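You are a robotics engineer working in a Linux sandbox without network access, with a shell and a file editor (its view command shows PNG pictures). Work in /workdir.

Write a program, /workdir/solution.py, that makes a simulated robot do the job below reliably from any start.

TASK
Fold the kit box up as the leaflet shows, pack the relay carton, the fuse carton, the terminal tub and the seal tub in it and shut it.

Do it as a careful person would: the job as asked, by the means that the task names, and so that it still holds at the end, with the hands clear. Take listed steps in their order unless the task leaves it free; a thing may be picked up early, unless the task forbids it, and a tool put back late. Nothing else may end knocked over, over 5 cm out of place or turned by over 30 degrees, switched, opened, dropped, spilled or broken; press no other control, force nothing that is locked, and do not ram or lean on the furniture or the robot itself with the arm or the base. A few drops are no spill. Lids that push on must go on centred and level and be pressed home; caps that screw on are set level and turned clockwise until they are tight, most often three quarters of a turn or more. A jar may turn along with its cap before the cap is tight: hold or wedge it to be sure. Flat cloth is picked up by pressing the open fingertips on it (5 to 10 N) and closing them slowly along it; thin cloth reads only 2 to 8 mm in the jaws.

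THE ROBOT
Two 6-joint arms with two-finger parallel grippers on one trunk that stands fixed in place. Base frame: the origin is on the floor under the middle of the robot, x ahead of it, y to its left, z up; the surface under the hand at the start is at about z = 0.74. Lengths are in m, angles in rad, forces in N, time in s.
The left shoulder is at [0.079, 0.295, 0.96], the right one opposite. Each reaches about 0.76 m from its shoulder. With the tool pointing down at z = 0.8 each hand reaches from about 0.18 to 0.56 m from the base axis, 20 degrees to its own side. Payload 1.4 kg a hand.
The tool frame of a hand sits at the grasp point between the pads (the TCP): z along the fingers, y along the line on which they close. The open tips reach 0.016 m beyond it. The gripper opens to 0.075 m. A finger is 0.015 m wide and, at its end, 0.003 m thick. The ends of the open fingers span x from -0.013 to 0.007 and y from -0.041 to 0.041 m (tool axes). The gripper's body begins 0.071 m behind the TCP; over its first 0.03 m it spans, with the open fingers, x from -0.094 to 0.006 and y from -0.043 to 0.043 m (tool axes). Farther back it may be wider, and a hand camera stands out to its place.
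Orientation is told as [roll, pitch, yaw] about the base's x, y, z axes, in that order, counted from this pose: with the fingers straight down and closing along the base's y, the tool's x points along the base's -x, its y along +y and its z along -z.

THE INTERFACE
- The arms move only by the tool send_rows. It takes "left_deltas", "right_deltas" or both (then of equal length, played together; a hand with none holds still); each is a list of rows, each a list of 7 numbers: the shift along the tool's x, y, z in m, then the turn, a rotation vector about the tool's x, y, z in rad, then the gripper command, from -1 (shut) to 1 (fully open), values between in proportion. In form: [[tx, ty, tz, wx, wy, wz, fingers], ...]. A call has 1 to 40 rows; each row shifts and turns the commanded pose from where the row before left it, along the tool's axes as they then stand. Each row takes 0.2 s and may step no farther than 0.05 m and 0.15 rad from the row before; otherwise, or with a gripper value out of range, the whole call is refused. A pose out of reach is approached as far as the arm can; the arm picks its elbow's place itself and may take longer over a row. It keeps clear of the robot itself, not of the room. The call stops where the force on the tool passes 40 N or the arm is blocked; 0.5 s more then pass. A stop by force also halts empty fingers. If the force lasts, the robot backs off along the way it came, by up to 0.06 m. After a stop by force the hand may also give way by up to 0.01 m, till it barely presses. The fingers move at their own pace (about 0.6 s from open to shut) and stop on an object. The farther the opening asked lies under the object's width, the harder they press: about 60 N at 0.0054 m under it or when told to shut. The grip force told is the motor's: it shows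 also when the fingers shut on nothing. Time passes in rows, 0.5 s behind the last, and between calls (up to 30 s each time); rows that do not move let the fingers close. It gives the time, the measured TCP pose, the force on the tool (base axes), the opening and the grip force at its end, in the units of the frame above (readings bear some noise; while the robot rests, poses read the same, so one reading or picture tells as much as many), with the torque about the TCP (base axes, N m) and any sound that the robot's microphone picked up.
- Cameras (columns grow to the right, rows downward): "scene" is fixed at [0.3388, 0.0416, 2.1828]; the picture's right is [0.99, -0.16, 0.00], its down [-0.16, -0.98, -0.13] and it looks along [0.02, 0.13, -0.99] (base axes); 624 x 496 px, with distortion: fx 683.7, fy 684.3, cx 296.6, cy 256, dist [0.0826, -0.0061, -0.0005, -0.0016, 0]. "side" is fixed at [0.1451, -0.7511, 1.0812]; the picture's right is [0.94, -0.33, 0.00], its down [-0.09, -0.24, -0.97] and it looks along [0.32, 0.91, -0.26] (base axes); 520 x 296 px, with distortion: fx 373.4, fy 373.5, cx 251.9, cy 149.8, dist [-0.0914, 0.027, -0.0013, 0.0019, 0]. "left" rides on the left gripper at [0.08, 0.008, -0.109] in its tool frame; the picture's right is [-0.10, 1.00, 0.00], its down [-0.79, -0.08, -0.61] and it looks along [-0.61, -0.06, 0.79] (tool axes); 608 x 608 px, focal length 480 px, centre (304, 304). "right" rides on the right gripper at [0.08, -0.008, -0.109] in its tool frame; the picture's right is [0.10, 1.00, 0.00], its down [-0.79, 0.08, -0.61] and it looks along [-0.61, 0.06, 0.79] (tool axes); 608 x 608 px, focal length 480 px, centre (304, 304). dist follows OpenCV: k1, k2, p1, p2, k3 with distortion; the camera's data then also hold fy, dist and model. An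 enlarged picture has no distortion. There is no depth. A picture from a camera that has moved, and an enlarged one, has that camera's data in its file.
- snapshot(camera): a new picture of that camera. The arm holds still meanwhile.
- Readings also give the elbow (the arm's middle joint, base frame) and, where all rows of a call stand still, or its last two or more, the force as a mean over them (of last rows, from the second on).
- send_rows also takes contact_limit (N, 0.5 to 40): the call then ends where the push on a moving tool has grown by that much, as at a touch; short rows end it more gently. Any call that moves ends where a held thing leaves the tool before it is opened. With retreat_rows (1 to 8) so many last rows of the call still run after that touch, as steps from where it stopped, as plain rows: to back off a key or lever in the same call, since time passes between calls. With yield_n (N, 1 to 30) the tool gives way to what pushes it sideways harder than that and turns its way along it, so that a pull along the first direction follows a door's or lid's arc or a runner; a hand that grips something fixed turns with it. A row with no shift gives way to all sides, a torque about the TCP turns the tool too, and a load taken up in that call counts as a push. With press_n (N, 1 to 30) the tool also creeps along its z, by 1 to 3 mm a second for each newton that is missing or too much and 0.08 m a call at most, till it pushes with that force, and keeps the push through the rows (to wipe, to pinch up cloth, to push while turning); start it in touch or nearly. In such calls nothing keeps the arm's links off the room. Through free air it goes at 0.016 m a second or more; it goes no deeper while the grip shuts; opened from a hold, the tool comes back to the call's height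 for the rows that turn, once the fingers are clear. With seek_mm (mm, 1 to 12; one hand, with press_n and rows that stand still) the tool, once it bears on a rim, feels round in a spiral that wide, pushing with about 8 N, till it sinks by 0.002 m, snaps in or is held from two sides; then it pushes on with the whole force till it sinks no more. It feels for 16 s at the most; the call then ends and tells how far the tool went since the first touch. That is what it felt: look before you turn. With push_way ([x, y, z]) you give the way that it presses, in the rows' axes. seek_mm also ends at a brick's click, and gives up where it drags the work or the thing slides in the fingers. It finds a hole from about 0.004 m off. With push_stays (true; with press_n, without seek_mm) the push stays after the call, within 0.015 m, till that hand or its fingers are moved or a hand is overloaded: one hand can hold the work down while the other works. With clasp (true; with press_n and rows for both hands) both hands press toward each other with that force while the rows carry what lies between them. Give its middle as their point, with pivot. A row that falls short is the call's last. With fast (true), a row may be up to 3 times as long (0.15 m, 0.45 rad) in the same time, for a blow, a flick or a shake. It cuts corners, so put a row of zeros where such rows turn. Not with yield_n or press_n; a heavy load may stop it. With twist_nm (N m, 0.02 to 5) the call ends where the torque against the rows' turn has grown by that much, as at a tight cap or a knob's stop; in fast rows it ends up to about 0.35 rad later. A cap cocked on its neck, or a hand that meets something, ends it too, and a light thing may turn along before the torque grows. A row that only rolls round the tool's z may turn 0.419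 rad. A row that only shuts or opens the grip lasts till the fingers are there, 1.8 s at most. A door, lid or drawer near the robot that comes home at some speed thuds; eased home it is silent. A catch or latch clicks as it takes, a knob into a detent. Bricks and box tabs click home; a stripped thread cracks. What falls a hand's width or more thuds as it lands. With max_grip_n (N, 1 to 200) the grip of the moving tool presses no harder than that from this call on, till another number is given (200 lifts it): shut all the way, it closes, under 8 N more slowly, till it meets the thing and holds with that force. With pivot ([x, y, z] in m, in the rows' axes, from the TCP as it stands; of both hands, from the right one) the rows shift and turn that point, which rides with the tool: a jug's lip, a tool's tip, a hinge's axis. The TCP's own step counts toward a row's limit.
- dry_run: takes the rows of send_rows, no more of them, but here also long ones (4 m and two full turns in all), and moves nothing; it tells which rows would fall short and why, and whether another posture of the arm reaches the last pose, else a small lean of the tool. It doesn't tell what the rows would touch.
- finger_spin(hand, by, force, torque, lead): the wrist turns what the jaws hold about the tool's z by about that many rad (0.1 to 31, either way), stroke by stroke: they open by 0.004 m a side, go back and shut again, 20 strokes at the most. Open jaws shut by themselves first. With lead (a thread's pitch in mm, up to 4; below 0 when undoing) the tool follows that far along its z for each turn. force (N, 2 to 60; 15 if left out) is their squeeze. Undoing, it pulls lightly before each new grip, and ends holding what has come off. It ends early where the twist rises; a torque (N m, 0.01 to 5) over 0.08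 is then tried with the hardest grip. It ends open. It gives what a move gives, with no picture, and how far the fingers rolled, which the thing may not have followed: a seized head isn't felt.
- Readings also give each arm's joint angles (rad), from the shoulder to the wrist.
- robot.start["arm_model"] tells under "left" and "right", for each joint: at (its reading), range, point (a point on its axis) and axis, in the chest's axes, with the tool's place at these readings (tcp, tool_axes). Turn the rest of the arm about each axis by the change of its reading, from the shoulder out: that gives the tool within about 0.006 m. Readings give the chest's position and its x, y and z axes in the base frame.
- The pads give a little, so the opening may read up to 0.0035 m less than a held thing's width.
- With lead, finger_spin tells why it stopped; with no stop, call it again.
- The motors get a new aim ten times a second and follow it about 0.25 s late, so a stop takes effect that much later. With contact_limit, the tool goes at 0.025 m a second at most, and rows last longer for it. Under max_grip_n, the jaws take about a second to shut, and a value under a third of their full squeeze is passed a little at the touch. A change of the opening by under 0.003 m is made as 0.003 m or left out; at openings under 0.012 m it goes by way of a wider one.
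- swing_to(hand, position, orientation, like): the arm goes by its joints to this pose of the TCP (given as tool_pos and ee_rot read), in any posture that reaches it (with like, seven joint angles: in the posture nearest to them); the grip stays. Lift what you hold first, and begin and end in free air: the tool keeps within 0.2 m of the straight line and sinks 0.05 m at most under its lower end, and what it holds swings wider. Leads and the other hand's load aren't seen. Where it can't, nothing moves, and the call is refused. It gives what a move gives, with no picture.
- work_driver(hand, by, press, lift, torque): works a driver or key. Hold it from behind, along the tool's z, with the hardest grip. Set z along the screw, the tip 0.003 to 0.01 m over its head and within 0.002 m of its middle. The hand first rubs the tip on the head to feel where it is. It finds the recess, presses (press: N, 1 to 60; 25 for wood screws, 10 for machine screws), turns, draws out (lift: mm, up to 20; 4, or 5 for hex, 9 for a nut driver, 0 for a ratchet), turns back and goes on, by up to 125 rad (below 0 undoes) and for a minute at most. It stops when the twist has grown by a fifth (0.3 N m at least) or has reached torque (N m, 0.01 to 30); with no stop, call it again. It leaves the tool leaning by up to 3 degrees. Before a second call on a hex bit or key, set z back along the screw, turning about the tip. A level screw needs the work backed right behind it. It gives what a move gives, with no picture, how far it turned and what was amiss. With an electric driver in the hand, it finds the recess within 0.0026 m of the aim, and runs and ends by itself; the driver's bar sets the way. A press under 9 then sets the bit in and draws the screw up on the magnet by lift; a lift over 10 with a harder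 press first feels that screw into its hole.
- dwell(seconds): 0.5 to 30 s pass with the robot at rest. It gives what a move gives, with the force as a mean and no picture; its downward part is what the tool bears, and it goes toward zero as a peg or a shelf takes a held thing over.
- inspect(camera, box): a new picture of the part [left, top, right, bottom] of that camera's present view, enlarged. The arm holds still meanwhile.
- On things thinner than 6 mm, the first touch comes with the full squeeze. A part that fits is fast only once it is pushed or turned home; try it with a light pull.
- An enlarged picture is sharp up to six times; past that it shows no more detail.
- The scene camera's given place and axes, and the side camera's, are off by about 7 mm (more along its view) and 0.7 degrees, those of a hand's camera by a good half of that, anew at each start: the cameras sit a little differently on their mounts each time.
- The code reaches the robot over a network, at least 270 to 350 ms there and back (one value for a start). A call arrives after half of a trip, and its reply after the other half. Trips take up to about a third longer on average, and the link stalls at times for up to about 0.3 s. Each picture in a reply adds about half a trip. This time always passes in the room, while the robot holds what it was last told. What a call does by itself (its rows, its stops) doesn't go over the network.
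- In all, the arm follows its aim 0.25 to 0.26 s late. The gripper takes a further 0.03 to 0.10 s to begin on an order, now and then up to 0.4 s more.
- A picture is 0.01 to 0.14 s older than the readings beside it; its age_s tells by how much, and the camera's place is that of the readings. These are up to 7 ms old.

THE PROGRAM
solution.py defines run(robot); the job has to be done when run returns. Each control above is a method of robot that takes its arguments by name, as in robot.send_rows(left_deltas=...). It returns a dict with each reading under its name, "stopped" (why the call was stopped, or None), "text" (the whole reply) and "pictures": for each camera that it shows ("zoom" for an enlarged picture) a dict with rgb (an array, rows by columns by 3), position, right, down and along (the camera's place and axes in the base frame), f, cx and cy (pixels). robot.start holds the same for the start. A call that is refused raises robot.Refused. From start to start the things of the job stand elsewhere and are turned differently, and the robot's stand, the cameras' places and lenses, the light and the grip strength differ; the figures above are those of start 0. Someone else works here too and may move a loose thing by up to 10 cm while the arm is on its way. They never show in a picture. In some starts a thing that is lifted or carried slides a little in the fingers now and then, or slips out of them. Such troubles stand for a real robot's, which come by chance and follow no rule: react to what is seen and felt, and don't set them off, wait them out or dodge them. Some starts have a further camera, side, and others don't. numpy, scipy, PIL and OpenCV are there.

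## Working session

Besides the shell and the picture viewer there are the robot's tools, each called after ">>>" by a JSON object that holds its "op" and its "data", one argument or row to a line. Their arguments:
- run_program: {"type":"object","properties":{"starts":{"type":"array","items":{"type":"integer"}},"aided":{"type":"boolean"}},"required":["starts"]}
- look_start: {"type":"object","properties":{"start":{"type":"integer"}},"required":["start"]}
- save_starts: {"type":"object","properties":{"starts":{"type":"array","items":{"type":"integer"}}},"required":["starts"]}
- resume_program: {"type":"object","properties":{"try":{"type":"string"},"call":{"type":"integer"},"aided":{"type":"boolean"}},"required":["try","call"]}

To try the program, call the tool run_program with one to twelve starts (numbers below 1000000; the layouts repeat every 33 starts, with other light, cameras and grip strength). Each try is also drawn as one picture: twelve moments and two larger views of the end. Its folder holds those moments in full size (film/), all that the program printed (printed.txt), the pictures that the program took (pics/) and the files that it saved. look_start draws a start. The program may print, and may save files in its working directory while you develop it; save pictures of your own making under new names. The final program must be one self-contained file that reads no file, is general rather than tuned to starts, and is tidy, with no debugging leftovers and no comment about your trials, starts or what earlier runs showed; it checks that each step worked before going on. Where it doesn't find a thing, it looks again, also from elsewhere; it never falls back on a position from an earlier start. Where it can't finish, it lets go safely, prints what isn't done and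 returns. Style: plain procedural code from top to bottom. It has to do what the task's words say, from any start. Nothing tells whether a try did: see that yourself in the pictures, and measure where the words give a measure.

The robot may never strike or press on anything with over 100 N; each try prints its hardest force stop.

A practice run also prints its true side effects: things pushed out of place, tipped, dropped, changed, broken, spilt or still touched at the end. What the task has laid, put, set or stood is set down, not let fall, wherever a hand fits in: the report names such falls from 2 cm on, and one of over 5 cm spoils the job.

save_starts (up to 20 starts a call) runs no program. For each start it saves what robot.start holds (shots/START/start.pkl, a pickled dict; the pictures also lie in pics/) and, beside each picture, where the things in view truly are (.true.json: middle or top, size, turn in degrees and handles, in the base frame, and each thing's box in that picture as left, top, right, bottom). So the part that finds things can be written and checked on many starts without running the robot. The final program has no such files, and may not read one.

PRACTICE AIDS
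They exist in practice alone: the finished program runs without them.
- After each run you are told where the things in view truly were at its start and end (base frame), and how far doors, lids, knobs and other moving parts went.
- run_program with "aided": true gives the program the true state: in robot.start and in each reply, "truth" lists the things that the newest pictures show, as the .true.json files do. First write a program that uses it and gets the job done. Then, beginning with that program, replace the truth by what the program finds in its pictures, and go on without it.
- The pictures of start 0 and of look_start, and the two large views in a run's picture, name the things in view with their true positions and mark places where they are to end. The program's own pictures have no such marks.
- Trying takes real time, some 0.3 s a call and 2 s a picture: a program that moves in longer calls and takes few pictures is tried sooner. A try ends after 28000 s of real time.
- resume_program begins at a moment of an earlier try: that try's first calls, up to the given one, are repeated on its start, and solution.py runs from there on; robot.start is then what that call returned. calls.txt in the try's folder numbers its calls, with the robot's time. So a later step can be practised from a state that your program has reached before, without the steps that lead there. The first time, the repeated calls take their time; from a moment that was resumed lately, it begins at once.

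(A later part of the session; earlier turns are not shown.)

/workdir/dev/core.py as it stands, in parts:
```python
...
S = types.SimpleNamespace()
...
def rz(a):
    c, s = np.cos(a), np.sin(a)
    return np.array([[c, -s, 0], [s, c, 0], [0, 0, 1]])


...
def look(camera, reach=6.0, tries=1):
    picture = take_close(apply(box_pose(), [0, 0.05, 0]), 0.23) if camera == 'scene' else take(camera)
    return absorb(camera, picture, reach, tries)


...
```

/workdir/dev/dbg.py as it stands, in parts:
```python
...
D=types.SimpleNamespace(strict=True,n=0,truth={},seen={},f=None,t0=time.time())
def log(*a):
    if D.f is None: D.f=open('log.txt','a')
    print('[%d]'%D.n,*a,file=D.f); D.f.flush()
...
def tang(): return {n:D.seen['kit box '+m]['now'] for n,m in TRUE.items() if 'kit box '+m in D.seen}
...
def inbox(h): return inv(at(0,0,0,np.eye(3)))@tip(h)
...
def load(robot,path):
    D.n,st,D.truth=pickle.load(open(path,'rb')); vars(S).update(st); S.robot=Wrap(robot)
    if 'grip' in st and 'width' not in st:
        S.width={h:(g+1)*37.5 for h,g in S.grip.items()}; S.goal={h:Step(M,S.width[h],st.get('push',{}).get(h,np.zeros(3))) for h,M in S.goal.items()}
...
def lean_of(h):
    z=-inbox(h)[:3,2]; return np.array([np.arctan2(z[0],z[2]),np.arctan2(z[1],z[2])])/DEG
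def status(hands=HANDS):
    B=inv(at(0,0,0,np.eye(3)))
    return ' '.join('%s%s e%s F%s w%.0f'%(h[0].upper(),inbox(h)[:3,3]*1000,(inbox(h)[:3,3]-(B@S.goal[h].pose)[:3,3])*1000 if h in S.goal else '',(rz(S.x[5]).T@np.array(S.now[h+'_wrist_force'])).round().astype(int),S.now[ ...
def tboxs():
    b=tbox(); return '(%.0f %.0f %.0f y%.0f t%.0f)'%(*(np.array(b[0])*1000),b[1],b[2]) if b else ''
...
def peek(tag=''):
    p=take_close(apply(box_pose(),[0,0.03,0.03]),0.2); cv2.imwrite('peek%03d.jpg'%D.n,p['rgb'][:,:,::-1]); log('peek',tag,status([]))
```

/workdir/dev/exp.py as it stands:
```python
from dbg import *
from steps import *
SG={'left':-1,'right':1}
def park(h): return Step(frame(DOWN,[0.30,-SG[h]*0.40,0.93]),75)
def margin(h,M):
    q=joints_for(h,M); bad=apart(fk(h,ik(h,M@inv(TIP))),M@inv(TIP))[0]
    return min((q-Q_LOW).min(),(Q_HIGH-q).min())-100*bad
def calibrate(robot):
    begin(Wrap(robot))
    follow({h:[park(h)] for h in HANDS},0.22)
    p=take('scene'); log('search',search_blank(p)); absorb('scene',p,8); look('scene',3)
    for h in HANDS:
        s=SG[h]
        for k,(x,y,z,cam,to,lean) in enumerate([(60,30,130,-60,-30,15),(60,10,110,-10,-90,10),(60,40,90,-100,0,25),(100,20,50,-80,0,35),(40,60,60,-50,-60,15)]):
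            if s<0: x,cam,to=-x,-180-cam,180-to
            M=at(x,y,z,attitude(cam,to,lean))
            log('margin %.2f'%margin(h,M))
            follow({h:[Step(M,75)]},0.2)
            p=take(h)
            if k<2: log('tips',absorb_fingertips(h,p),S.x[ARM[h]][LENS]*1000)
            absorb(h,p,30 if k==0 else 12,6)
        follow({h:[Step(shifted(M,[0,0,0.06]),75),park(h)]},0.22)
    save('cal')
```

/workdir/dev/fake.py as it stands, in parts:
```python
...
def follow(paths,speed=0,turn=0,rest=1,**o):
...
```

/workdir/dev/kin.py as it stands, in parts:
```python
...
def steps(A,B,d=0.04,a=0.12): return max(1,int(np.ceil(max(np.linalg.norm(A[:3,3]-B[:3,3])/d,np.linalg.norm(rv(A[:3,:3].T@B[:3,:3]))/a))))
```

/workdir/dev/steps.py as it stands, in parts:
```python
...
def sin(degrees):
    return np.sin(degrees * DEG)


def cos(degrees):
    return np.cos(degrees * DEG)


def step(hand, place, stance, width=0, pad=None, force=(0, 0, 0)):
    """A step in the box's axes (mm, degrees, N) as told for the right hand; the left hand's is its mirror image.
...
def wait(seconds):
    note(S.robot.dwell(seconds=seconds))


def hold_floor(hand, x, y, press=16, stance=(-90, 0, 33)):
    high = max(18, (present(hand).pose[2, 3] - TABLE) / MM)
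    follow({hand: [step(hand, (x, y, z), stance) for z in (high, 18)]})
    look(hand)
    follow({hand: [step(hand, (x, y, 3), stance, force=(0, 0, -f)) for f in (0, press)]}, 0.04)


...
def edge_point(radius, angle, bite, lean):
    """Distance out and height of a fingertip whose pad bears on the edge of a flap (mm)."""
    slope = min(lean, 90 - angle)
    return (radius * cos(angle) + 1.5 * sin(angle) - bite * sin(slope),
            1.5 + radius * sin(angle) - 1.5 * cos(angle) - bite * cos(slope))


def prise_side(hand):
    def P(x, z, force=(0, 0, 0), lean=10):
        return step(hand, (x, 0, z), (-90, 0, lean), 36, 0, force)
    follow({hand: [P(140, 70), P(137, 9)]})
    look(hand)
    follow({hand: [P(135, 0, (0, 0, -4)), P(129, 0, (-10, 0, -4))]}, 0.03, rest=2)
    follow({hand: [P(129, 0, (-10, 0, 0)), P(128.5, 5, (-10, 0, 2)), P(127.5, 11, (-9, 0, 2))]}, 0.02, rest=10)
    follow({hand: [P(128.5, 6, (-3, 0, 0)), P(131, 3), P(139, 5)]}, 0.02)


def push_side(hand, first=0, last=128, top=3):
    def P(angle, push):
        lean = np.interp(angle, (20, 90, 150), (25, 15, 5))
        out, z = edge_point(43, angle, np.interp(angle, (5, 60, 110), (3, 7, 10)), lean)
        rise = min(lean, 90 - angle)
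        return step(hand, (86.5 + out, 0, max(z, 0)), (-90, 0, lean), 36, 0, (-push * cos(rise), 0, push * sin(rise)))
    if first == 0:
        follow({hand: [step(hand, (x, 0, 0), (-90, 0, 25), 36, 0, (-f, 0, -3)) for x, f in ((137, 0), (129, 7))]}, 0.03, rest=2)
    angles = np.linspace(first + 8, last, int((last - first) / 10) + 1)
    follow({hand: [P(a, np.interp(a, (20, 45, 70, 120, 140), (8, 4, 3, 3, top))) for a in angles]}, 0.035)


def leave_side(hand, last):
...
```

```bash
cd /workdir; cat tools/last.sh; tools/last.sh 220; sed -n 392,415p dev/core.py; cat dev/fake.py; cat tools/reh.py; cat dev/clash.py; ls view start0/pics
```

```text
#!/bin/bash
d=$(ls -d /workdir/runs/* | tail -1); echo $d; sed -E "s/  */ /g; s/\[ /[/g; s/ \]/]/g; s/\.( |\])/\1/g; s/(${2:-zzz})=[-0-9~\/?]+ ?//g" $d/log.txt | cut -c1-${1:-200}
/workdir/runs/030_start24
[26] hold_floor L[-47 -2.2 15.3] e[-2 -2.2 -2.7] F[0 1 2] w0 | (393 37 741 y-81 t0)
[27] look left True fit 0.85 n 433 0.1s jump [0.3 0 0.5] box [384.8 34.2] -80.7 (393 37 741 y-81 t0) 
[28] hold_floor L[-48.1 -2.1 4] e[-3.1 -2.1 1] F[-3 0 22] w0 | (393 37 741 y-81 t0)
[29] prise_side R[120.2 0.5 12.6] e[0.9 0.5 0.5] F[0 1 1] w36 | (393 37 741 y-81 t0)
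[30] look right True fit 0.89 n 380 0.1s jump [-0.5 -0.5 0.1] box [384.9 34.1] -80.7 (393 37 741 y-81 t0) 
[31] prise_side R[107.3 -2.1 4.9] e[-4 -2.1 1.8] F[13 -6 5] w37 | (393 37 741 y-81 t0)
[32] prise_side R[106.2 -2.2 13.2] e[-3.6 -2.2 -0.9] F[10 0 -4] w37 | rside=11 (393 38 741 y-81 t0)
[33] prise_side R[121.5 -2.1 5.7] e[0.3 -2.1 -2.4] F[-2 4 -2] w36 | (393 38 741 y-81 t0)
[34] push_side R[110.3 1.3 10.4] e[-2.4 1.3 2.8] F[10 -4 6] w37 | (393 37 741 y-81 t0)
[35] push_side R[37.4 0.4 30.2] e[-13.7 0.4 -2.1] F[3 -5 1] w36 | (393 37 741 y-81 t0)
[36] push_side R[29.8 -0.8 22.6] e[-16.6 -0.8 -5.7] F[3 -4 0] w36 | (393 37 741 y-81 t0)
[37] push_side R[22.8 -1.9 10.3] e[-19.7 -1.9 -13.1] F[2 -4 2] w36 | (393 37 741 y-81 t0)
[38] push_side R[22.4 -2.3 6.8] e[-16.9 -2.3 -11.6] F[2 1 7] w36 | (393 37 741 y-81 t0)
[39] push_side R[23.3 -2.4 5.2] e[-13.8 -2.4 -7.9] F[2 -2 13] w36 | (393 37 741 y-81 t0)
[40] L[-47.7 -2.2 3.4] e[-2.6 -2.2 0.4] F[-3 0 22] w0 R[23.3 -2.4 5.2] e[-13.8 -2.4 -7.9] F[2 -2 13] w36 | (393 37 741 y-81 t0)
[41] peek | (393 37 741 y-81 t0)
[42] leave_side R[87.4 -0.8 71.7] e[0.8 -0.8 -3] F[0 0 -2] w36 | (393 37 741 y-81 t0)
[43] L[-47.3 -2.1 3.4] e[-2.3 -2.1 0.4] F[-2 0 21] w0 R[87.5 0.8 74] e[0.8 0.8 -0.7] F[-1 1 -1] w36 | (393 37 741 y-81 t0)
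                hull = cv2.convexHull(project(picture, C, X).round().astype(np.int32))
                cv2.fillConvexPoly(mask, hull, 1)
                cv2.polylines(mask, [hull], True, 1, int(2 + 0.004 * picture['f'] / depth.mean()))
    return mask > 0


def sample(image, points):
    return map_coordinates(image, [points[..., 1], points[..., 0]], order=1, mode='nearest')


def card_mask(red, blue, light):
    return (red > 0.06) & (red < 0.5) & (blue < -0.15) & (blue > -0.75) & (light > 0.25)


def card_edges(camera, picture, C):
    """Points, to a fraction of a pixel, where card meets bench, and the normals that point off the card."""
    image, red, blue, light = hues(camera, picture)
    card = card_mask(red, blue, light)
    warm = (cv2.GaussianBlur(red, (0, 0), 0.7) > 0).astype(np.uint8)
    ys, xs = np.nonzero(warm - cv2.erode(warm, np.array([[0, 1, 0], [1, 1, 1], [0, 1, 0]], np.uint8)))
    smooth = cv2.GaussianBlur(np.clip(red, -0.25, 0.25), (0, 0), 1.3)
    n = -unit(np.stack([cv2.Sobel(smooth, -1, 1, 0)[ys, xs], cv2.Sobel(smooth, -1, 0, 1)[ys, xs]], 1))
    u = np.stack([xs, ys], 1) + 0.5 * n
    keep = ((sample(card.astype(np.float32), u - 3 * n) > 0.5) & (sample(red, u + 3 * n) < -0.08)
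"""offline rehearsal: replaces follow/look by geometric checks"""
import sys,core,clash
from core import *
np.set_printoptions(precision=0,suppress=True,linewidth=190)
F=types.SimpleNamespace(rows=[],verbose=True,gaps=True,ignore=set())
def setup(x=0.41,y=0.0,yaw=-90):
    start_estimate(); S.x[26:]=0; S.x[0],S.x[1],S.x[5]=x,y,yaw*DEG
    S.goal={'left':Step(frame(DOWN,[.3,.4,.9]),75),'right':Step(frame(DOWN,[.3,-.4,.9]),75)}; S.width={h:75 for h in HANDS}
    S.slack={h:np.zeros(6) for h in HANDS}; F.rows=[]
    S.robot=types.SimpleNamespace(dwell=lambda **k:{}); S.now={h+'_gripper_width':0.003 for h in HANDS}
def card_gap(A,N,skip=()):
    Fr=panel_frames(box_pose(),S.x[FOLDS]); best=(9,'','')
    for i,o in enumerate(OUTLINES):
        if NAMES[i] in skip or (abs(Fr[i][2,2])>0.999 and apply(Fr[i],[*o[0],0])[2]<TABLE+.005): continue
        L=apply(inv(Fr[i]),A); k=np.nonzero((abs(L[:,2])<0.05)&(L[:,:2]>o.min(0)-.05).all(1)&(L[:,:2]<o.max(0)+.05).all(1))[0]
        if not len(k): continue
        L=L[k]; d=np.where(within(o,L[:,:2]),abs(L[:,2]),cKDTree(RIM_POINT[RIM_PANEL==i]).query(L)[0])-CARD/2; j=d.argmin(); best=min(best,(d[j],N[k[j]],NAMES[i]))
    return best
def follow(paths,speed=0,turn=0,rest=1,**o):
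    n=max(map(len,paths.values())); jm=(9,);gp=(9,);mx=(9,);mz=(9,);cg=(9,'','',0)
    for k in range(n):
        new={h:p[min(k,len(p)-1)] for h,p in paths.items()}
        far=max(apart(S.goal[h].pose,v.pose)[0] for h,v in new.items())
        for s in ((0.33,.66,1) if far>0.04 else (1,)):
            M={h:between(S.goal[h].pose,new[h].pose,s) if h in new else S.goal[h].pose for h in HANDS}; q={h:ik(h,M[h]@inv(TIP)) for h in HANDS}
            W={h:S.goal[h].width+s*(new[h].width-S.goal[h].width) if h in new else S.goal[h].width for h in HANDS}
            for h in new:
                bad=apart(fk(h,q[h]),M[h]@inv(TIP))[0]; qq=q[h]+push_torques(h,q[h],new[h].force)/STIFFNESS
                m=np.minimum(qq-Q_LOW,Q_HIGH-qq); m[2]=min(m[2],qq[2]+1.33-0.25); jm=min(jm,(m.min()-bad*10,h[0]+str(m.argmin()+1),k))
                if F.gaps:
                    A,N,r=clash.arm(h,q[h],W[h]); i=(A[:,0]-r+9*(A[:,2]-r>0.885)).argmin(); mx=min(mx,(A[i,0]-r[i],N[i]))
                    i=(A[:,2]+9*(N=='finger')).argmin(); mz=min(mz,(A[i,2]-TABLE,N[i]))
                    cg=min(cg,(*card_gap(A,N,F.ignore),k))
            if F.gaps:
                gp=min(gp,(*clash.gap(q['left'],W['left'],q['right'],W['right']),k))
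                f={h:S.goal[h].force+s*(new.get(h,S.goal[h]).force-S.goal[h].force) for h in HANDS}
                if max(np.linalg.norm(v) for v in f.values())>1:
                    c={h:q[h]+push_torques(h,q[h],f[h])/STIFFNESS for h in HANDS}; g=clash.gap(c['left'],W['left'],c['right'],W['right']); gp=min(gp,(g[0],'CMD '+g[1],g[2],k))
        for h in new: S.goal[h]=new[h]
    name=sys._getframe(1).f_code.co_name; F.rows.append((name,jm,gp,mx,mz,cg))
    if F.verbose: line(name+' '+'+'.join(h[0] for h in paths),jm,gp,mx,mz,cg)
def line(name,jm,gp,mx,mz,cg):
    print('%-14s j %.2f %s@%d'%(name,*jm),*(['gap %.0f %s/%s@%d'%(gp[0]*1000,*gp[1:]),'x %.0f %s'%(mx[0]*1000,mx[1]),'z %.0f %s'%(mz[0]*1000,mz[1]),'card %.0f %s/%s@%d'%(cg[0]*1000,*cg[1:]) if cg[0]<0.03 else ''] if F.gaps else []))
def summary():
    out={}
    for name,*r in F.rows: out[name]=[min(a,b) for a,b in zip(r,out.get(name,r))]
    for name,r in out.items(): line(name,*r)
def folds(**k):
    for n,a in k.items(): expect(n,a,1)
def ears(): folds(rside=72,lside=72,rfe=82,lfe=82,rbe=82,lbe=82)
def tray(): folds(rside=90,lside=90,rfe=90,lfe=90,rbe=82,lbe=82,front=90,top=90,inner=90)
core.follow=follow; core.look=lambda *a,**k:True; core.settle=lambda *a,**k:0; core.tip=lambda h:S.goal[h].pose; core.note=lambda r:None
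def set_grip(h,w,**k): S.goal[h]=S.goal[h]._replace(width=w)
core.set_grip=set_grip
import steps
from steps import *
import sys; sys.path.insert(0,'/workdir/dev')
from fake import *
setup(*map(float,sys.argv[2:5])); F.verbose=len(sys.argv)>5
exec(sys.argv[1])
if not F.verbose: summary()
"""offline clearance model (dev only)"""
from core import *
from scipy.spatial import ConvexHull
from functools import lru_cache
def fill(part,step=0.006):
    h=ConvexHull(part,qhull_options='QJ'); out=[]
    for t in part[h.simplices]:
        n=int(max(np.linalg.norm(t-np.roll(t,1,0),axis=1))/step)+1
        a,b=np.meshgrid(np.arange(n+1),np.arange(n+1)); k=a+b<=n
        out.append(t[0]+np.outer(a[k]/n,t[1]-t[0])+np.outer(b[k]/n,t[2]-t[0]))
    P=np.vstack(out); return P[np.unique((P/step*1.5).round(),axis=0,return_index=True)[1]]
def lump(xs,ys,zs): return np.array([(x,y,z) for x in xs for y in ys for z in zs],float)*MM
@lru_cache(None)
def cloud(w):
    parts=gripper_parts(w*MM)[3:]
    P=[fill(p,0.003) for p in parts]; names=['finger']*len(P)
    for n,p in (('body',lump((-100,6),(-43,43),(-68,-92))),('motor',lump((-73,-15),(-29,29),(-92,-200))),('stalk',lump((-15,70),(-8,8),(-120,-135))),('cam',lump((68,102),(-18,18),(-103,-138)))):
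        P.append(fill(p)); names.append(n)
    return np.vstack(P),np.concatenate([[n]*len(p) for n,p in zip(names,P)])
def arm(h,q,w):
    M,pts,ax=links(h,q); P,N=cloud(round(w)); P=apply(M,P)
    s=np.linspace(0,1,25)[:,None]
    rods=np.vstack([pts[2]+s*(pts[3]-pts[2]),pts[3]+s[::3]*(pts[4]-pts[3])])
    return np.vstack([P,rods]),np.r_[N,['fore']*25,['wrist']*9],np.r_[np.zeros(len(P)),[0.035]*25,[0.035]*9]
def gap(qL,wL,qR,wR):
    A,NA,rA=arm('left',qL,wL); B,NB,rB=arm('right',qR,wR); best=(9,)
    for k in (rB==0,rB>0):
        d,i=cKDTree(B[k]).query(A); d=d-rA-rB[k][i]; j=d.argmin(); best=min(best,(d[j],NA[j],NB[k][i[j]]))
    return best
start0/pics:
000_left.json
000_left.png
000_right.json
000_right.png
000_scene.json
000_scene.png
000_side.json
000_side.png

view:
a.jpg
a.png
b.png
leaf.png
plans.png
pnp.pkl
rect.png
sheet0.jpg
sheet1.jpg
sheet2.jpg
sheet3.jpg
```

View /workdir/view/leaf.png

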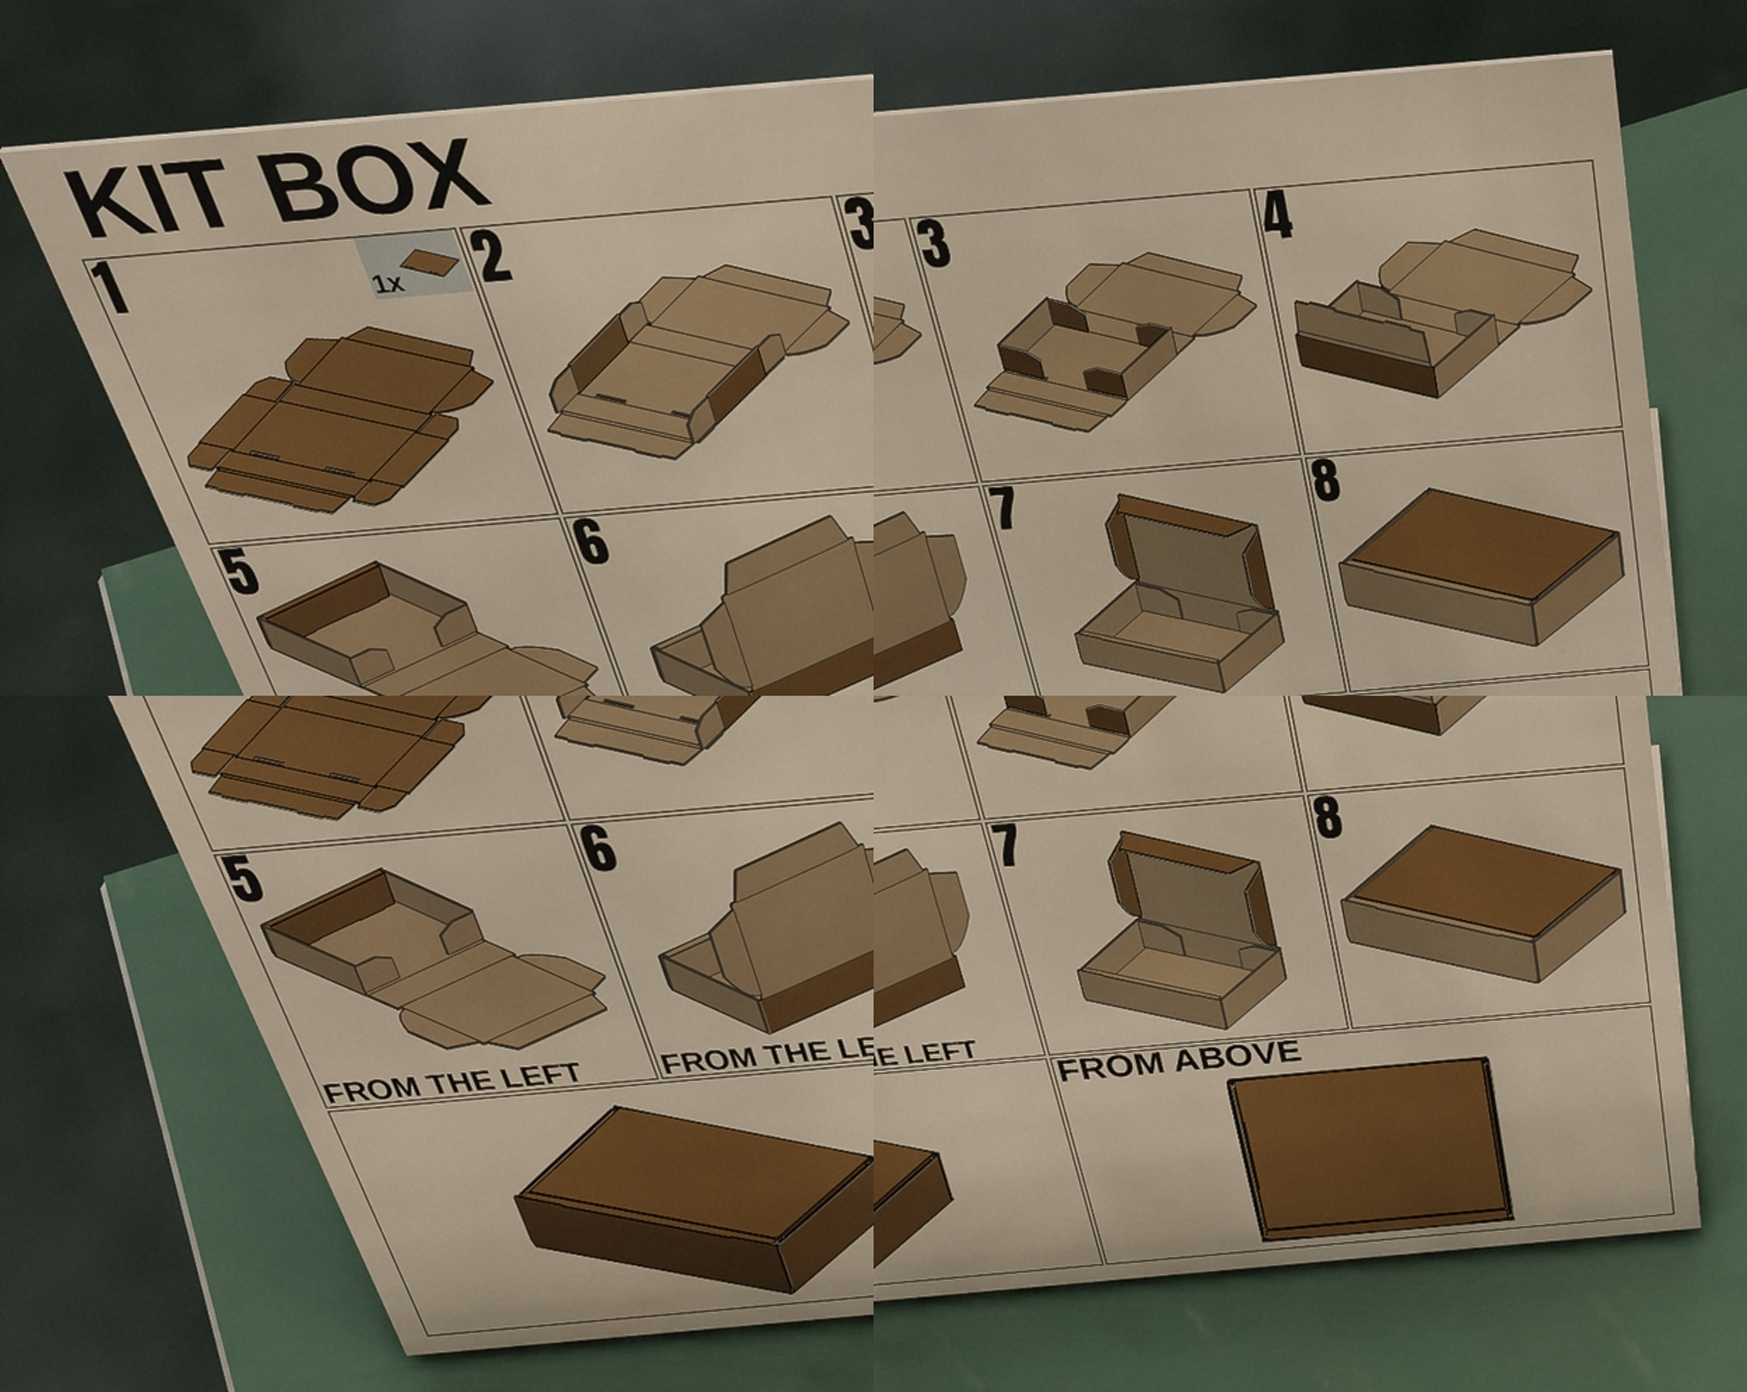

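```bash
cd /workdir; python3 - <<'E'
import re
s=open('dev/steps.py').read()
a=s.index('def prise_side'); b=s.index('def push_side')
s=s[:a]+'''def prise_side(hand):
    def P(x, z, force=(0, 0, 0), lean=10):
        return step(hand, (x, 0, z), (-90, 0, lean), 36, 0, force)
    follow({hand: [P(140, 70), P(137, 9)]})
    look(hand)
    follow({hand: [P(135, 0, (0, 0, -4)), P(129, 0, (-10, 0, -4))]}, 0.03, rest=2)
    follow({hand: [P(129, 0, (-10, 0, 0)), P(128.5, 8, (-10, 0, 3)), P(127, 16, (-9, 0, 4)), P(125, 22, (-8, 0, 4))]}, 0.02, rest=10)
    follow({hand: [P(128.5, 12, (-3, 0, 0)), P(131, 6), P(139, 7)]}, 0.02)


'''+s[b:]
open('dev/steps.py','w').write(s)
E
```

```text
(no output)
```

>>> {"op": "resume_program", "data": {
  "try": "011_start24",
  "call": 25,
  "aided": true
}}

```text
start 24: the program ran to its end; ended at 120 s after 18 calls; force stops 0; side effects: kit box is still touched; picture: runs/031_start24/film.png
truly, at the start (base frame, m): kit box middle [0.393, 0.037, 0.741], turned -81.0 degrees; relay carton middle [0.569, 0.239, 0.755], turned -139.0 degrees; kit box inside top [0.395, 0.038, 0.743], turned -81.0 degrees; fuse carton middle [0.562, 0.323, 0.75], turned -135.0 degrees; terminal tub middle [0.363, -0.221, 0.753], turned -41.0 degrees; seal tub middle [0.435, -0.215, 0.751], turned 36.0 degrees; kit box right front ear middle [0.321, -0.084, 0.741], turned to -0.0 degrees (shut 90.0, open 0.0); kit box right side middle [0.411, -0.069, 0.741], turned to 0.0 degrees (shut 90.0, open 0.0); kit box front wall middle [0.306, 0.023, 0.741], turned to -0.0 degrees (shut 90.0, open 0.0); kit box wall top middle [0.281, 0.019, 0.741], turned to -0.0 degrees (shut 90.0, open 0.0); kit box inner wall middle [0.257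, 0.015, 0.741], turned to -0.0 degrees (shut 90.0, open 0.0); kit box right back ear middle [0.497, -0.055, 0.741], turned to 0.0 degrees (shut 90.0, open 0.0); kit box back wall middle [0.48, 0.052, 0.741], turned to -0.0 degrees (shut 90.0, open 0.0); kit box left front ear middle [0.286, 0.129, 0.741], turned to -0.0 degrees (shut 90.0, open 0.0); kit box left side middle [0.375, 0.144, 0.741], turned to 0.0 degrees (shut 90.0, open 0.0); kit box right lid wing middle [0.581, -0.031, 0.741], turned to 0.0 degrees (shut 90.0, open 0.0)
truly, at the end (base frame, m): kit box middle [0.393, 0.037, 0.741], turned -81.0 degrees; relay carton middle [0.569, 0.239, 0.755], turned -139.0 degrees; kit box inside top [0.395, 0.037, 0.743], turned -81.0 degrees; fuse carton middle [0.562, 0.323, 0.75], turned -135.0 degrees; terminal tub middle [0.363, -0.221, 0.753], turned -41.0 degrees; seal tub middle [0.435, -0.215, 0.751], turned 36.0 degrees; kit box left side middle [0.376, 0.144, 0.742], turned to 0.0 degrees (shut 90.0, open 0.0); kit box right side middle [0.411, -0.07, 0.742], turned to 0.1 degrees (shut 90.0, open 0.0); kit box front wall middle [0.306, 0.023, 0.742], turned to 0.0 degrees (shut 90.0, open 0.0); kit box left back ear middle [0.462, 0.157, 0.742], turned to 0.0 degrees (shut 90.0, open 0.0); kit box left front ear middle [0.287, 0.129, 0.742], turned to 0.0 degrees (shut 90.0, open 0.0); kit box back wall middle [0.48, 0.051, 0.741], turned to 0.0 degrees (shut 90.0, open 0.0); kit box right back ear middle [0.497, -0.056, 0.742], turned to 0.1 degrees (shut 90.0, open 0.0); kit box wall top middle [0.282, 0.018, 0.742], turned to -0.0 degrees (shut 90.0, open 0.0); kit box right front ear middle [0.322, -0.084, 0.742], turned to 0.0 degrees (shut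 90.0, open 0.0); kit box inner wall middle [0.257, 0.015, 0.742], turned to -0.0 degrees (shut 90.0, open 0.0)
truly, parts that move: kit box right front ear turns from 90 (shut) to 0 (open) degrees: -0 at the start, -0 to -0 on the way, 0 at the end; kit box right side turns from 90 (shut) to 0 (open) degrees: 0 at the start, 0 to 0.1 on the way, 0.1 at the end; kit box front wall turns from 90 (shut) to 0 (open) degrees: -0 at the start, -0 to -0 on the way, 0 at the end; kit box wall top turns from 90 (shut) to 0 (open) degrees: -0 at the start, -0 to -0 on the way, -0 at the end; kit box inner wall turns from 90 (shut) to 0 (open) degrees: -0 at the start, -0 to -0 on the way, -0 at the end; kit box right back ear turns from 90 (shut) to 0 (open) degrees: 0 at the start, 0 to 0.1 on the way, 0.1 at the end; kit box back wall turns from 90 (shut) to 0 (open) degrees: -0 at the start, -0 to -0 on the way, 0 at the end; kit box left front ear turns from 90 (shut) to 0 (open) degrees: -0 at the start, -0 to -0 on the way, 0 at the end
```

```bash
cd /workdir; tools/last.sh 200
```

```text
/workdir/runs/031_start24
[26] hold_floor L[-47 -2.2 15.3] e[-2 -2.2 -2.7] F[0 1 2] w0 | (393 37 741 y-81 t0)
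[27] look left True fit 0.85 n 433 0.1s jump [0.3 0 0.5] box [384.8 34.2] -80.7 (393 37 741 y-81 t0) 
[28] hold_floor L[-48 -2 4] e[-3 -2 1] F[-3 0 22] w0 | (393 37 741 y-81 t0)
[29] prise_side R[119.9 -0.4 12.4] e[0.6 -0.4 0.3] F[0 0 1] w36 | (393 37 741 y-81 t0)
[30] look right True fit 0.88 n 383 0.1s jump [-0.4 -0.5 0.1] box [384.9 34.1] -80.7 (393 37 741 y-81 t0) 
[31] prise_side R[107.5 -1.3 5] e[-3.7 -1.3 1.9] F[13 -5 6] w37 | (393 37 741 y-81 t0)
[32] prise_side R[52.3 7.2 49.3] e[-55 7.2 24.2] F[-1 0 -1] w36 | (393 37 741 y-81 t0)
[33] prise_side R[118.2 0.4 8.2] e[-3.1 0.4 -1.9] F[-2 4 -2] w36 | (393 37 741 y-81 t0)
[34] push_side R[110.7 2.3 10.3] e[-2 2.3 2.7] F[8 -3 5] w37 | (393 37 741 y-81 t0)
[35] push_side R[37.5 0.2 30.8] e[-13.5 0.2 -1.4] F[2 -3 0] w36 | (393 37 741 y-81 t0)
[36] push_side R[29.3 -0.7 21.9] e[-17.1 -0.7 -6.4] F[3 -4 1] w36 | (393 37 741 y-81 t0)
[37] push_side R[22.8 -1 10.4] e[-19.6 -1 -13.1] F[2 -4 1] w36 | (393 37 741 y-81 t0)
[38] push_side R[22.2 -1.1 6.7] e[-17.1 -1.1 -11.6] F[2 0 7] w36 | (393 37 741 y-81 t0)
[39] push_side R[23 -1.4 5.1] e[-14.1 -1.4 -7.9] F[3 -4 13] w36 | (393 37 741 y-81 t0)
[40] L[-47.6 -2.1 3.3] e[-2.6 -2.1 0.3] F[-2 -1 21] w0 R[23 -1.3 5.1] e[-14.1 -1.3 -7.9] F[2 -4 14] w36 | (393 37 741 y-81 t0)
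[41] peek | (393 37 741 y-81 t0)
[42] leave_side R[87.3 0.8 74.3] e[0.7 0.8 -0.3] F[-2 4 -1] w36 | (393 37 741 y-81 t0)
[43] L[-47.2 -2.2 3.3] e[-2.2 -2.2 0.3] F[-2 -3 22] w0 R[87.7 1.2 75.3] e[1.1 1.2 0.6] F[-1 3 -1] w36 | (393 37 741 y-81 t0)
```

```bash
cd /workdir; cat > solution.py <<'E'
import sys; sys.path.insert(0,'/workdir/dev')
from exp import *
import core,dbg
def short(tag):
    t=D.seen.get('kit box right side',{}); M=inbox('right'); y=M[:3,1]*np.sign(M[0,1])
    log(tag,'tip',(M[:3,3]+y*S.now['right_gripper_width']/2)*1000,'lean',lean_of('right'),'F',(rz(S.x[5]).T@np.array(S.now['right_wrist_force'])),'ang',t.get('now'),'ear',tang().get('rfe'),tboxs(),'t%.1f'%S.now['clock'])
def run(robot):
    load(robot,'/workdir/runs/011_start24/ck_cal.pkl')
    hold_floor('left', 45, 0, 22)
    hand='right'; follow=dbg._follow
    def P(x, z, force=(0, 0, 0), lean=6):
        return step(hand, (x, 0, z), (-90, 0, lean), 36, 0, force)
    follow({hand: [P(140, 70), P(137, 9)]})
    look(hand)
    follow({hand: [P(135, 0, (0, 0, -4)), P(129, 0, (-10, 0, -4))]}, 0.03, rest=2); short('in')
    follow({hand: [P(129, 0, (-10, 0, 0)), P(128.5, 8, (-10, 0, 3))]}, 0.02); short('up')
    for k in range(4):
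        wait(3); short('w')
    for z in (11,14,17,20,23,26,29):
        follow({hand: [P(86.5+(43**2-z*z)**.5, z, (-10, 0, 3))]}, 0.02, rest=0); short(z)
        if tang().get('rside',9)<1: break
E
```

```text
(no output)
```

>>> {"op": "resume_program", "data": {
  "try": "011_start24",
  "call": 25,
  "aided": true
}}

```text
start 24: the program ran to its end; ended at 87 s after 18 calls; force stops 0; side effects: kit box is still touched; picture: runs/032_start24/film.png
truly, at the start (base frame, m): kit box middle [0.393, 0.037, 0.741], turned -81.0 degrees; relay carton middle [0.569, 0.239, 0.755], turned -139.0 degrees; kit box inside top [0.395, 0.038, 0.743], turned -81.0 degrees; fuse carton middle [0.562, 0.323, 0.75], turned -135.0 degrees; terminal tub middle [0.363, -0.221, 0.753], turned -41.0 degrees; seal tub middle [0.435, -0.215, 0.751], turned 36.0 degrees; kit box right front ear middle [0.321, -0.084, 0.741], turned to -0.0 degrees (shut 90.0, open 0.0); kit box right side middle [0.411, -0.069, 0.741], turned to 0.0 degrees (shut 90.0, open 0.0); kit box front wall middle [0.306, 0.023, 0.741], turned to -0.0 degrees (shut 90.0, open 0.0); kit box wall top middle [0.281, 0.019, 0.741], turned to -0.0 degrees (shut 90.0, open 0.0); kit box inner wall middle [0.257, 0.015, 0.741], turned to -0.0 degrees (shut 90.0, open 0.0); kit box right back ear middle [0.497, -0.055, 0.741], turned to 0.0 degrees (shut 90.0, open 0.0); kit box back wall middle [0.48, 0.052, 0.741], turned to -0.0 degrees (shut 90.0, open 0.0); kit box left front ear middle [0.286, 0.129, 0.741], turned to -0.0 degrees (shut 90.0, open 0.0); kit box left side middle [0.375, 0.144, 0.741], turned to 0.0 degrees (shut 90.0, open 0.0); kit box right lid wing middle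 [0.581, -0.031, 0.741], turned to 0.0 degrees (shut 90.0, open 0.0)
truly, at the end (base frame, m): kit box middle [0.393, 0.038, 0.741], turned -80.0 degrees; relay carton middle [0.569, 0.239, 0.755], turned -139.0 degrees; kit box inside top [0.395, 0.038, 0.743], turned -80.0 degrees; fuse carton middle [0.562, 0.323, 0.75], turned -135.0 degrees; terminal tub middle [0.363, -0.221, 0.753], turned -41.0 degrees; seal tub middle [0.435, -0.215, 0.751], turned 36.0 degrees; kit box left side middle [0.375, 0.145, 0.741], turned to 0.0 degrees (shut 90.0, open 0.0); kit box right side middle [0.411, -0.068, 0.746], turned to 12.5 degrees (shut 90.0, open 0.0); kit box front wall middle [0.306, 0.023, 0.742], turned to -0.0 degrees (shut 90.0, open 0.0); kit box left back ear middle [0.462, 0.159, 0.742], turned to 0.0 degrees (shut 90.0, open 0.0); kit box left front ear middle [0.286, 0.13, 0.742], turned to -0.0 degrees (shut 90.0, open 0.0); kit box back wall middle [0.48, 0.053, 0.741], turned to 0.0 degrees (shut 90.0, open 0.0); kit box right back ear middle [0.498, -0.053, 0.746], turned to 0.0 degrees (shut 90.0, open 0.0); kit box wall top middle [0.282, 0.019, 0.742], turned to -0.0 degrees (shut 90.0, open 0.0); kit box right front ear middle [0.322, -0.083, 0.746], turned to 0.0 degrees (shut 90.0, open 0.0); kit box inner wall middle [0.258, 0.015, 0.742], turned to -0.0 degrees (shut 90.0, open 0.0)
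truly, parts that move: kit box right front ear turns from 90 (shut) to 0 (open) degrees: -0 at the start, -0 to -0 on the way, 0 at the end; kit box right side turns from 90 (shut) to 0 (open) degrees: 0 at the start, 0 to 35 on the way, 12.5 at the end; kit box front wall turns from 90 (shut) to 0 (open) degrees: -0 at the start, -0 to -0 on the way, -0 at the end; kit box wall top turns from 90 (shut) to 0 (open) degrees: -0 at the start, -0 to -0 on the way, -0 at the end; kit box inner wall turns from 90 (shut) to 0 (open) degrees: -0 at the start, -0 to -0 on the way, -0 at the end; kit box right back ear turns from 90 (shut) to 0 (open) degrees: 0 at the start, 0 to 0 on the way, 0 at the end; kit box back wall turns from 90 (shut) to 0 (open) degrees: -0 at the start, -0 to -0 on the way, 0 at the end; kit box left front ear turns from 90 (shut) to 0 (open) degrees: -0 at the start, -0 to -0 on the way, -0 at the end
```

```bash
cd /workdir; tools/last.sh 200
```

```text
/workdir/runs/032_start24
[26] hold_floor L[-47 -2.2 15.3] e[-2 -2.2 -2.7] F[0 1 2] w0 | (393 37 741 y-81 t0)
[27] look left True fit 0.85 n 433 0.1s jump [0.3 0 0.5] box [384.8 34.2] -80.7 (393 37 741 y-81 t0) 
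[28] hold_floor L[-49.1 -2.8 2.5] e[-4.1 -2.8 -0.5] F[-3 -1 28] w0 | (393 37 741 y-81 t0)
[30] look right True fit 0.88 n 380 0.1s jump [-0.4 -0.6 0.1] box [384.8 34.1] -80.7 (393 37 741 y-81 t0) 
[31] in tip [125.5 -2.2 1.1] lean [7.4 0.6] F [12.2 -2.2 5.5] ang 0.0 ear 0.0 (393 37 741 y-81 t0) t61.9
[32] up tip [124.6 -2.1 8.8] lean [7.5 0.8] F [11 -1 -2.9] ang 10.1 ear 0.0 (393 37 741 y-81 t0) t64.0
[33] w tip [124.2 -1.8 9.3] lean [7.5 0.6] F [11.9 0.8 -3.4] ang 10.6 ear 0.0 (393 38 741 y-81 t0) t67.9
[34] w tip [124.2 -1.6 9.7] lean [7.5 0.6] F [12.1 -0 -3.2] ang 11.2 ear 0.0 (393 38 741 y-81 t0) t71.7
[35] w tip [124.1 -1.4 10] lean [7.5 0.6] F [11.3 -0.5 -3.7] ang 11.7 ear 0.0 (393 38 741 y-80 t0) t75.6
[36] w tip [124 -1.3 10.5] lean [7.5 0.6] F [10.9 -0.3 -3.3] ang 12.1 ear 0.0 (393 38 741 y-80 t0) t79.5
[37] 11 tip [123.7 -1.2 11.4] lean [7.5 0.6] F [10.9 -0.8 -4.1] ang 13.4 ear 0.0 (393 38 741 y-80 t0) t80.5
[38] 14 tip [123.3 -0.9 13.3] lean [7.6 0.5] F [10.4 -0.3 -3.7] ang 16.0 ear 0.0 (393 38 741 y-80 t0) t81.6
[39] 17 tip [121.9 -1 17.8] lean [7.6 0.5] F [10.8 0.4 -3.5] ang 22.6 ear 0.0 (393 38 741 y-80 t0) t82.8
[40] 20 tip [117.8 -0.9 25.6] lean [7.7 0.3] F [10 -0.6 -1.4] ang 35.0 ear 0.0 (393 38 741 y-80 t0) t83.8
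[41] 23 tip [60.9 2.4 37.2] lean [17 -0.9] F [-1.4 1.3 -1.7] ang 12.5 ear 0.0 (393 38 741 y-80 t0) t84.9
[42] 26 tip [53.6 4.4 43.6] lean [18.9 -1.3] F [-0.7 0 -1.9] ang 12.5 ear 0.0 (393 38 741 y-80 t0) t86.0
[43] 29 tip [50.2 7.7 47.4] lean [19.3 -2] F [-0.1 -0.4 -2.2] ang 12.5 ear 0.0 (393 38 741 y-80 t0) t87.0
```

```bash
cd /workdir
python3 - <<'E'
s=open('dev/steps.py').read()
a=s.index('def prise_side'); b=s.index('def push_side')
s=s[:a]+'''def prise_side(hand, grip=13):
    def P(angle, along, across, out=0):
        x, z = edge_point(43 + out, angle, 0, 0)
        force = np.array([-along * cos(angle) - across * sin(angle), 0, across * cos(angle) - along * sin(angle)])
        return step(hand, (86.5 + x, 0, z), (-90, 0, 6), 36, 0, force)
    follow({hand: [step(hand, (x, 0, z), (-90, 0, 6), 36, 0) for x, z in ((140, 70), (137, 9))]})
    look(hand)
    follow({hand: [P(0, 0, -4, 6), P(0, grip, -4)]}, 0.03, rest=2)
    follow({hand: [P(a, grip, t) for a, t in ((0, 0), (10, 3), (20, 5), (32, 5), (45, 4))]}, 0.025, rest=3)
    follow({hand: [P(35, 6, 1), P(25, 3, 0), P(20, 0, 0, 10)]}, 0.03)


'''+s[b:]
open('dev/steps.py','w').write(s)
E
python3 tools/reh.py "hold_floor('left',45,0,22); prise_side('right')" 0.393 0.037 -81 v
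cat > solution.py <<'E'
import sys; sys.path.insert(0,'/workdir/dev')
from exp import *
def run(robot):
    load(robot,'/workdir/runs/011_start24/ck_cal.pkl')
    hold_floor('left', 45, 0, 20)
    prise_side('right')
    push_side('right',0,125)
    for a,f in ((135,5),(145,7),(155,10),(165,14)):
        push_side('right',a-10,a,f)
    wait(10); log(status()); peek()
    leave_side('right',150)
    wait(20); log(status())
E
```

```text
hold_floor l   j 0.47 l4@0 gap 417 finger/finger@0 x 93 fore z 65 body 
hold_floor l   j 1.01 l3@1 gap 445 body/finger@0 x 271 cam z 50 body 
prise_side r   j 0.56 r4@0 gap 132 body/finger@1 x 311 cam z 90 body 
prise_side r   j 0.77 r4@0 gap 105 CMD body/finger@1 x 310 cam z 81 body 
prise_side r   j 0.80 r4@4 gap 96 CMD body/finger@3 x 310 cam z 81 body 
prise_side r   j 0.71 r4@2 gap 119 body/finger@0 x 309 cam z 99 body 
```

>>> {"op": "resume_program", "data": {
  "try": "011_start24",
  "call": 25,
  "aided": true
}}

```text
start 24: the program ran to its end; ended at 119 s after 18 calls; force stops 0; side effects: kit box is still touched; picture: runs/033_start24/film.png
truly, at the start (base frame, m): kit box middle [0.393, 0.037, 0.741], turned -81.0 degrees; relay carton middle [0.569, 0.239, 0.755], turned -139.0 degrees; kit box inside top [0.395, 0.038, 0.743], turned -81.0 degrees; fuse carton middle [0.562, 0.323, 0.75], turned -135.0 degrees; terminal tub middle [0.363, -0.221, 0.753], turned -41.0 degrees; seal tub middle [0.435, -0.215, 0.751], turned 36.0 degrees; kit box right front ear middle [0.321, -0.084, 0.741], turned to -0.0 degrees (shut 90.0, open 0.0); kit box right side middle [0.411, -0.069, 0.741], turned to 0.0 degrees (shut 90.0, open 0.0); kit box front wall middle [0.306, 0.023, 0.741],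 turned to -0.0 degrees (shut 90.0, open 0.0); kit box wall top middle [0.281, 0.019, 0.741], turned to -0.0 degrees (shut 90.0, open 0.0); kit box inner wall middle [0.257, 0.015, 0.741], turned to -0.0 degrees (shut 90.0, open 0.0); kit box right back ear middle [0.497, -0.055, 0.741], turned to 0.0 degrees (shut 90.0, open 0.0); kit box back wall middle [0.48, 0.052, 0.741], turned to -0.0 degrees (shut 90.0, open 0.0); kit box left front ear middle [0.286, 0.129, 0.741], turned to -0.0 degrees (shut 90.0, open 0.0); kit box left side middle [0.375, 0.144, 0.741], turned to 0.0 degrees (shut 90.0, open 0.0); kit box right lid wing middle [0.581, -0.031, 0.741], turned to 0.0 degrees (shut 90.0, open 0.0)
truly, at the end (base frame, m): kit box middle [0.393, 0.037, 0.741], turned -81.0 degrees; relay carton middle [0.569, 0.239, 0.755], turned -139.0 degrees; kit box inside top [0.395, 0.037, 0.743], turned -81.0 degrees; fuse carton middle [0.562, 0.323, 0.75], turned -135.0 degrees; terminal tub middle [0.363, -0.221, 0.753], turned -41.0 degrees; seal tub middle [0.435, -0.215, 0.751], turned 36.0 degrees; kit box left side middle [0.376, 0.144, 0.742], turned to 0.0 degrees (shut 90.0, open 0.0); kit box right side middle [0.407, -0.046, 0.763], turned to 95.5 degrees (shut 90.0, open 0.0); kit box right back ear middle [0.489, -0.05, 0.764], turned to -43.6 degrees (shut 90.0, open 0.0); kit box front wall middle [0.306, 0.023, 0.742], turned to 0.0 degrees (shut 90.0, open 0.0); kit box left back ear middle [0.462, 0.158, 0.742], turned to 0.0 degrees (shut 90.0, open 0.0); kit box left front ear middle [0.287, 0.129, 0.742], turned to -0.0 degrees (shut 90.0, open 0.0); kit box back wall middle [0.48, 0.051, 0.741], turned to 0.0 degrees (shut 90.0, open 0.0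); kit box right front ear middle [0.328, -0.078, 0.765], turned to -43.6 degrees (shut 90.0, open 0.0); kit box wall top middle [0.282, 0.019, 0.742], turned to -0.0 degrees (shut 90.0, open 0.0); kit box inner wall middle [0.257, 0.015, 0.742], turned to -0.0 degrees (shut 90.0, open 0.0)
truly, parts that move: kit box right front ear turns from 90 (shut) to 0 (open) degrees: -0 at the start, -77.2 to -0 on the way, -43.6 at the end; kit box right side turns from 90 (shut) to 0 (open) degrees: 0 at the start, 0 to 160.2 on the way, 95.5 at the end; kit box front wall turns from 90 (shut) to 0 (open) degrees: -0 at the start, -0 to -0 on the way, 0 at the end; kit box wall top turns from 90 (shut) to 0 (open) degrees: -0 at the start, -0 to -0 on the way, -0 at the end; kit box inner wall turns from 90 (shut) to 0 (open) degrees: -0 at the start, -0 to -0 on the way, -0 at the end; kit box right back ear turns from 90 (shut) to 0 (open) degrees: 0 at the start, -77.1 to 0 on the way, -43.6 at the end; kit box back wall turns from 90 (shut) to 0 (open) degrees: -0 at the start, -0 to -0 on the way, 0 at the end; kit box left front ear turns from 90 (shut) to 0 (open) degrees: -0 at the start, -0 to -0 on the way, -0 at the end
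```

```bash
cd /workdir; tools/last.sh 200
```

```text
/workdir/runs/033_start24
[26] hold_floor L[-47 -2.2 15.3] e[-2 -2.2 -2.7] F[0 1 2] w0 | (393 37 741 y-81 t0)
[27] look left True fit 0.85 n 433 0.1s jump [0.3 0 0.5] box [384.8 34.2] -80.7 (393 37 741 y-81 t0) 
[28] hold_floor L[-48.5 -2.2 3.7] e[-3.5 -2.2 0.7] F[-4 -2 27] w0 | (393 37 741 y-81 t0)
[29] prise_side R[119.6 -0.4 11.5] e[0.5 -0.4 0.6] F[1 0 1] w36 | (393 37 741 y-81 t0)
[30] look right True fit 0.89 n 380 0.1s jump [-0.7 -0.5 0.1] box [384.9 34.1] -80.7 (393 37 741 y-81 t0) 
[31] prise_side R[105.5 -2.5 3.7] e[-6.1 -2.5 1.9] F[17 -6 7] w38 | (393 37 741 y-81 t0)
[32] prise_side R[103.6 -2.9 16.6] e[3.5 -2.9 -16.2] F[14 -1 -1] w37 | rside=19 (393 38 741 y-81 t0)
[33] prise_side R[116.5 -3.1 15.7] e[-2.4 -3.1 -4.4] F[-1 3 -2] w36 | rside=5 (393 38 741 y-81 t0)
[34] push_side R[109.6 0.4 9.9] e[-3.1 0.4 2.3] F[8 -5 4] w37 | rside=4 (393 38 741 y-81 t0)
[35] push_side R[53.2 0.2 34.4] e[2.2 0.2 2.1] F[4 -5 3] w36 | rside=119 (393 38 741 y-81 t0)
[36] push_side R[44.6 0.1 28.8] e[-1.8 0.1 0.6] F[6 -5 4] w36 | rside=135 rfe=-1 rbe=-1 (393 38 741 y-81 t0)
[37] push_side R[42.7 -0 26.6] e[0.3 -0 3.1] F[6 -3 6] w36 | rside=138 rfe=-7 rbe=-7 (393 38 741 y-81 t0)
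[38] push_side R[41.2 -0.1 23.8] e[1.9 -0.1 5.4] F[5 -4 12] w36 | rside=142 rfe=-16 rbe=-16 (393 38 741 y-81 t0)
[39] push_side R[39.9 -0 20.3] e[2.8 -0 7.2] F[3 -2 17] w36 | rside=147 rfe=-29 rbe=-29 (393 38 741 y-81 t0)
[40] L[-48.3 -2.3 3] e[-3.2 -2.3 0] F[-3 -1 27] w0 R[36.6 0.2 14.5] e[-0.5 0.2 1.5] F[3 0 16] w36 | rside=160 rfe=-77 rbe=-77 (393 38 741 y-81 t0)
[41] peek | rside=160 rfe=-77 rbe=-77 (393 38 741 y-81 t0)
[42] leave_side R[87.5 0.2 72.9] e[0.9 0.2 -1.8] F[-1 1 -1] w36 | rside=96 rfe=-44 rbe=-44 (393 37 741 y-81 t0)
[43] L[-47.8 -2.3 3.2] e[-2.7 -2.2 0.2] F[-3 -1 25] w0 R[87.6 1.5 74.6] e[1 1.5 -0] F[-1 2 -1] w36 | rside=96 rfe=-44 rbe=-44 (393 37 741 y-81 t0)
```

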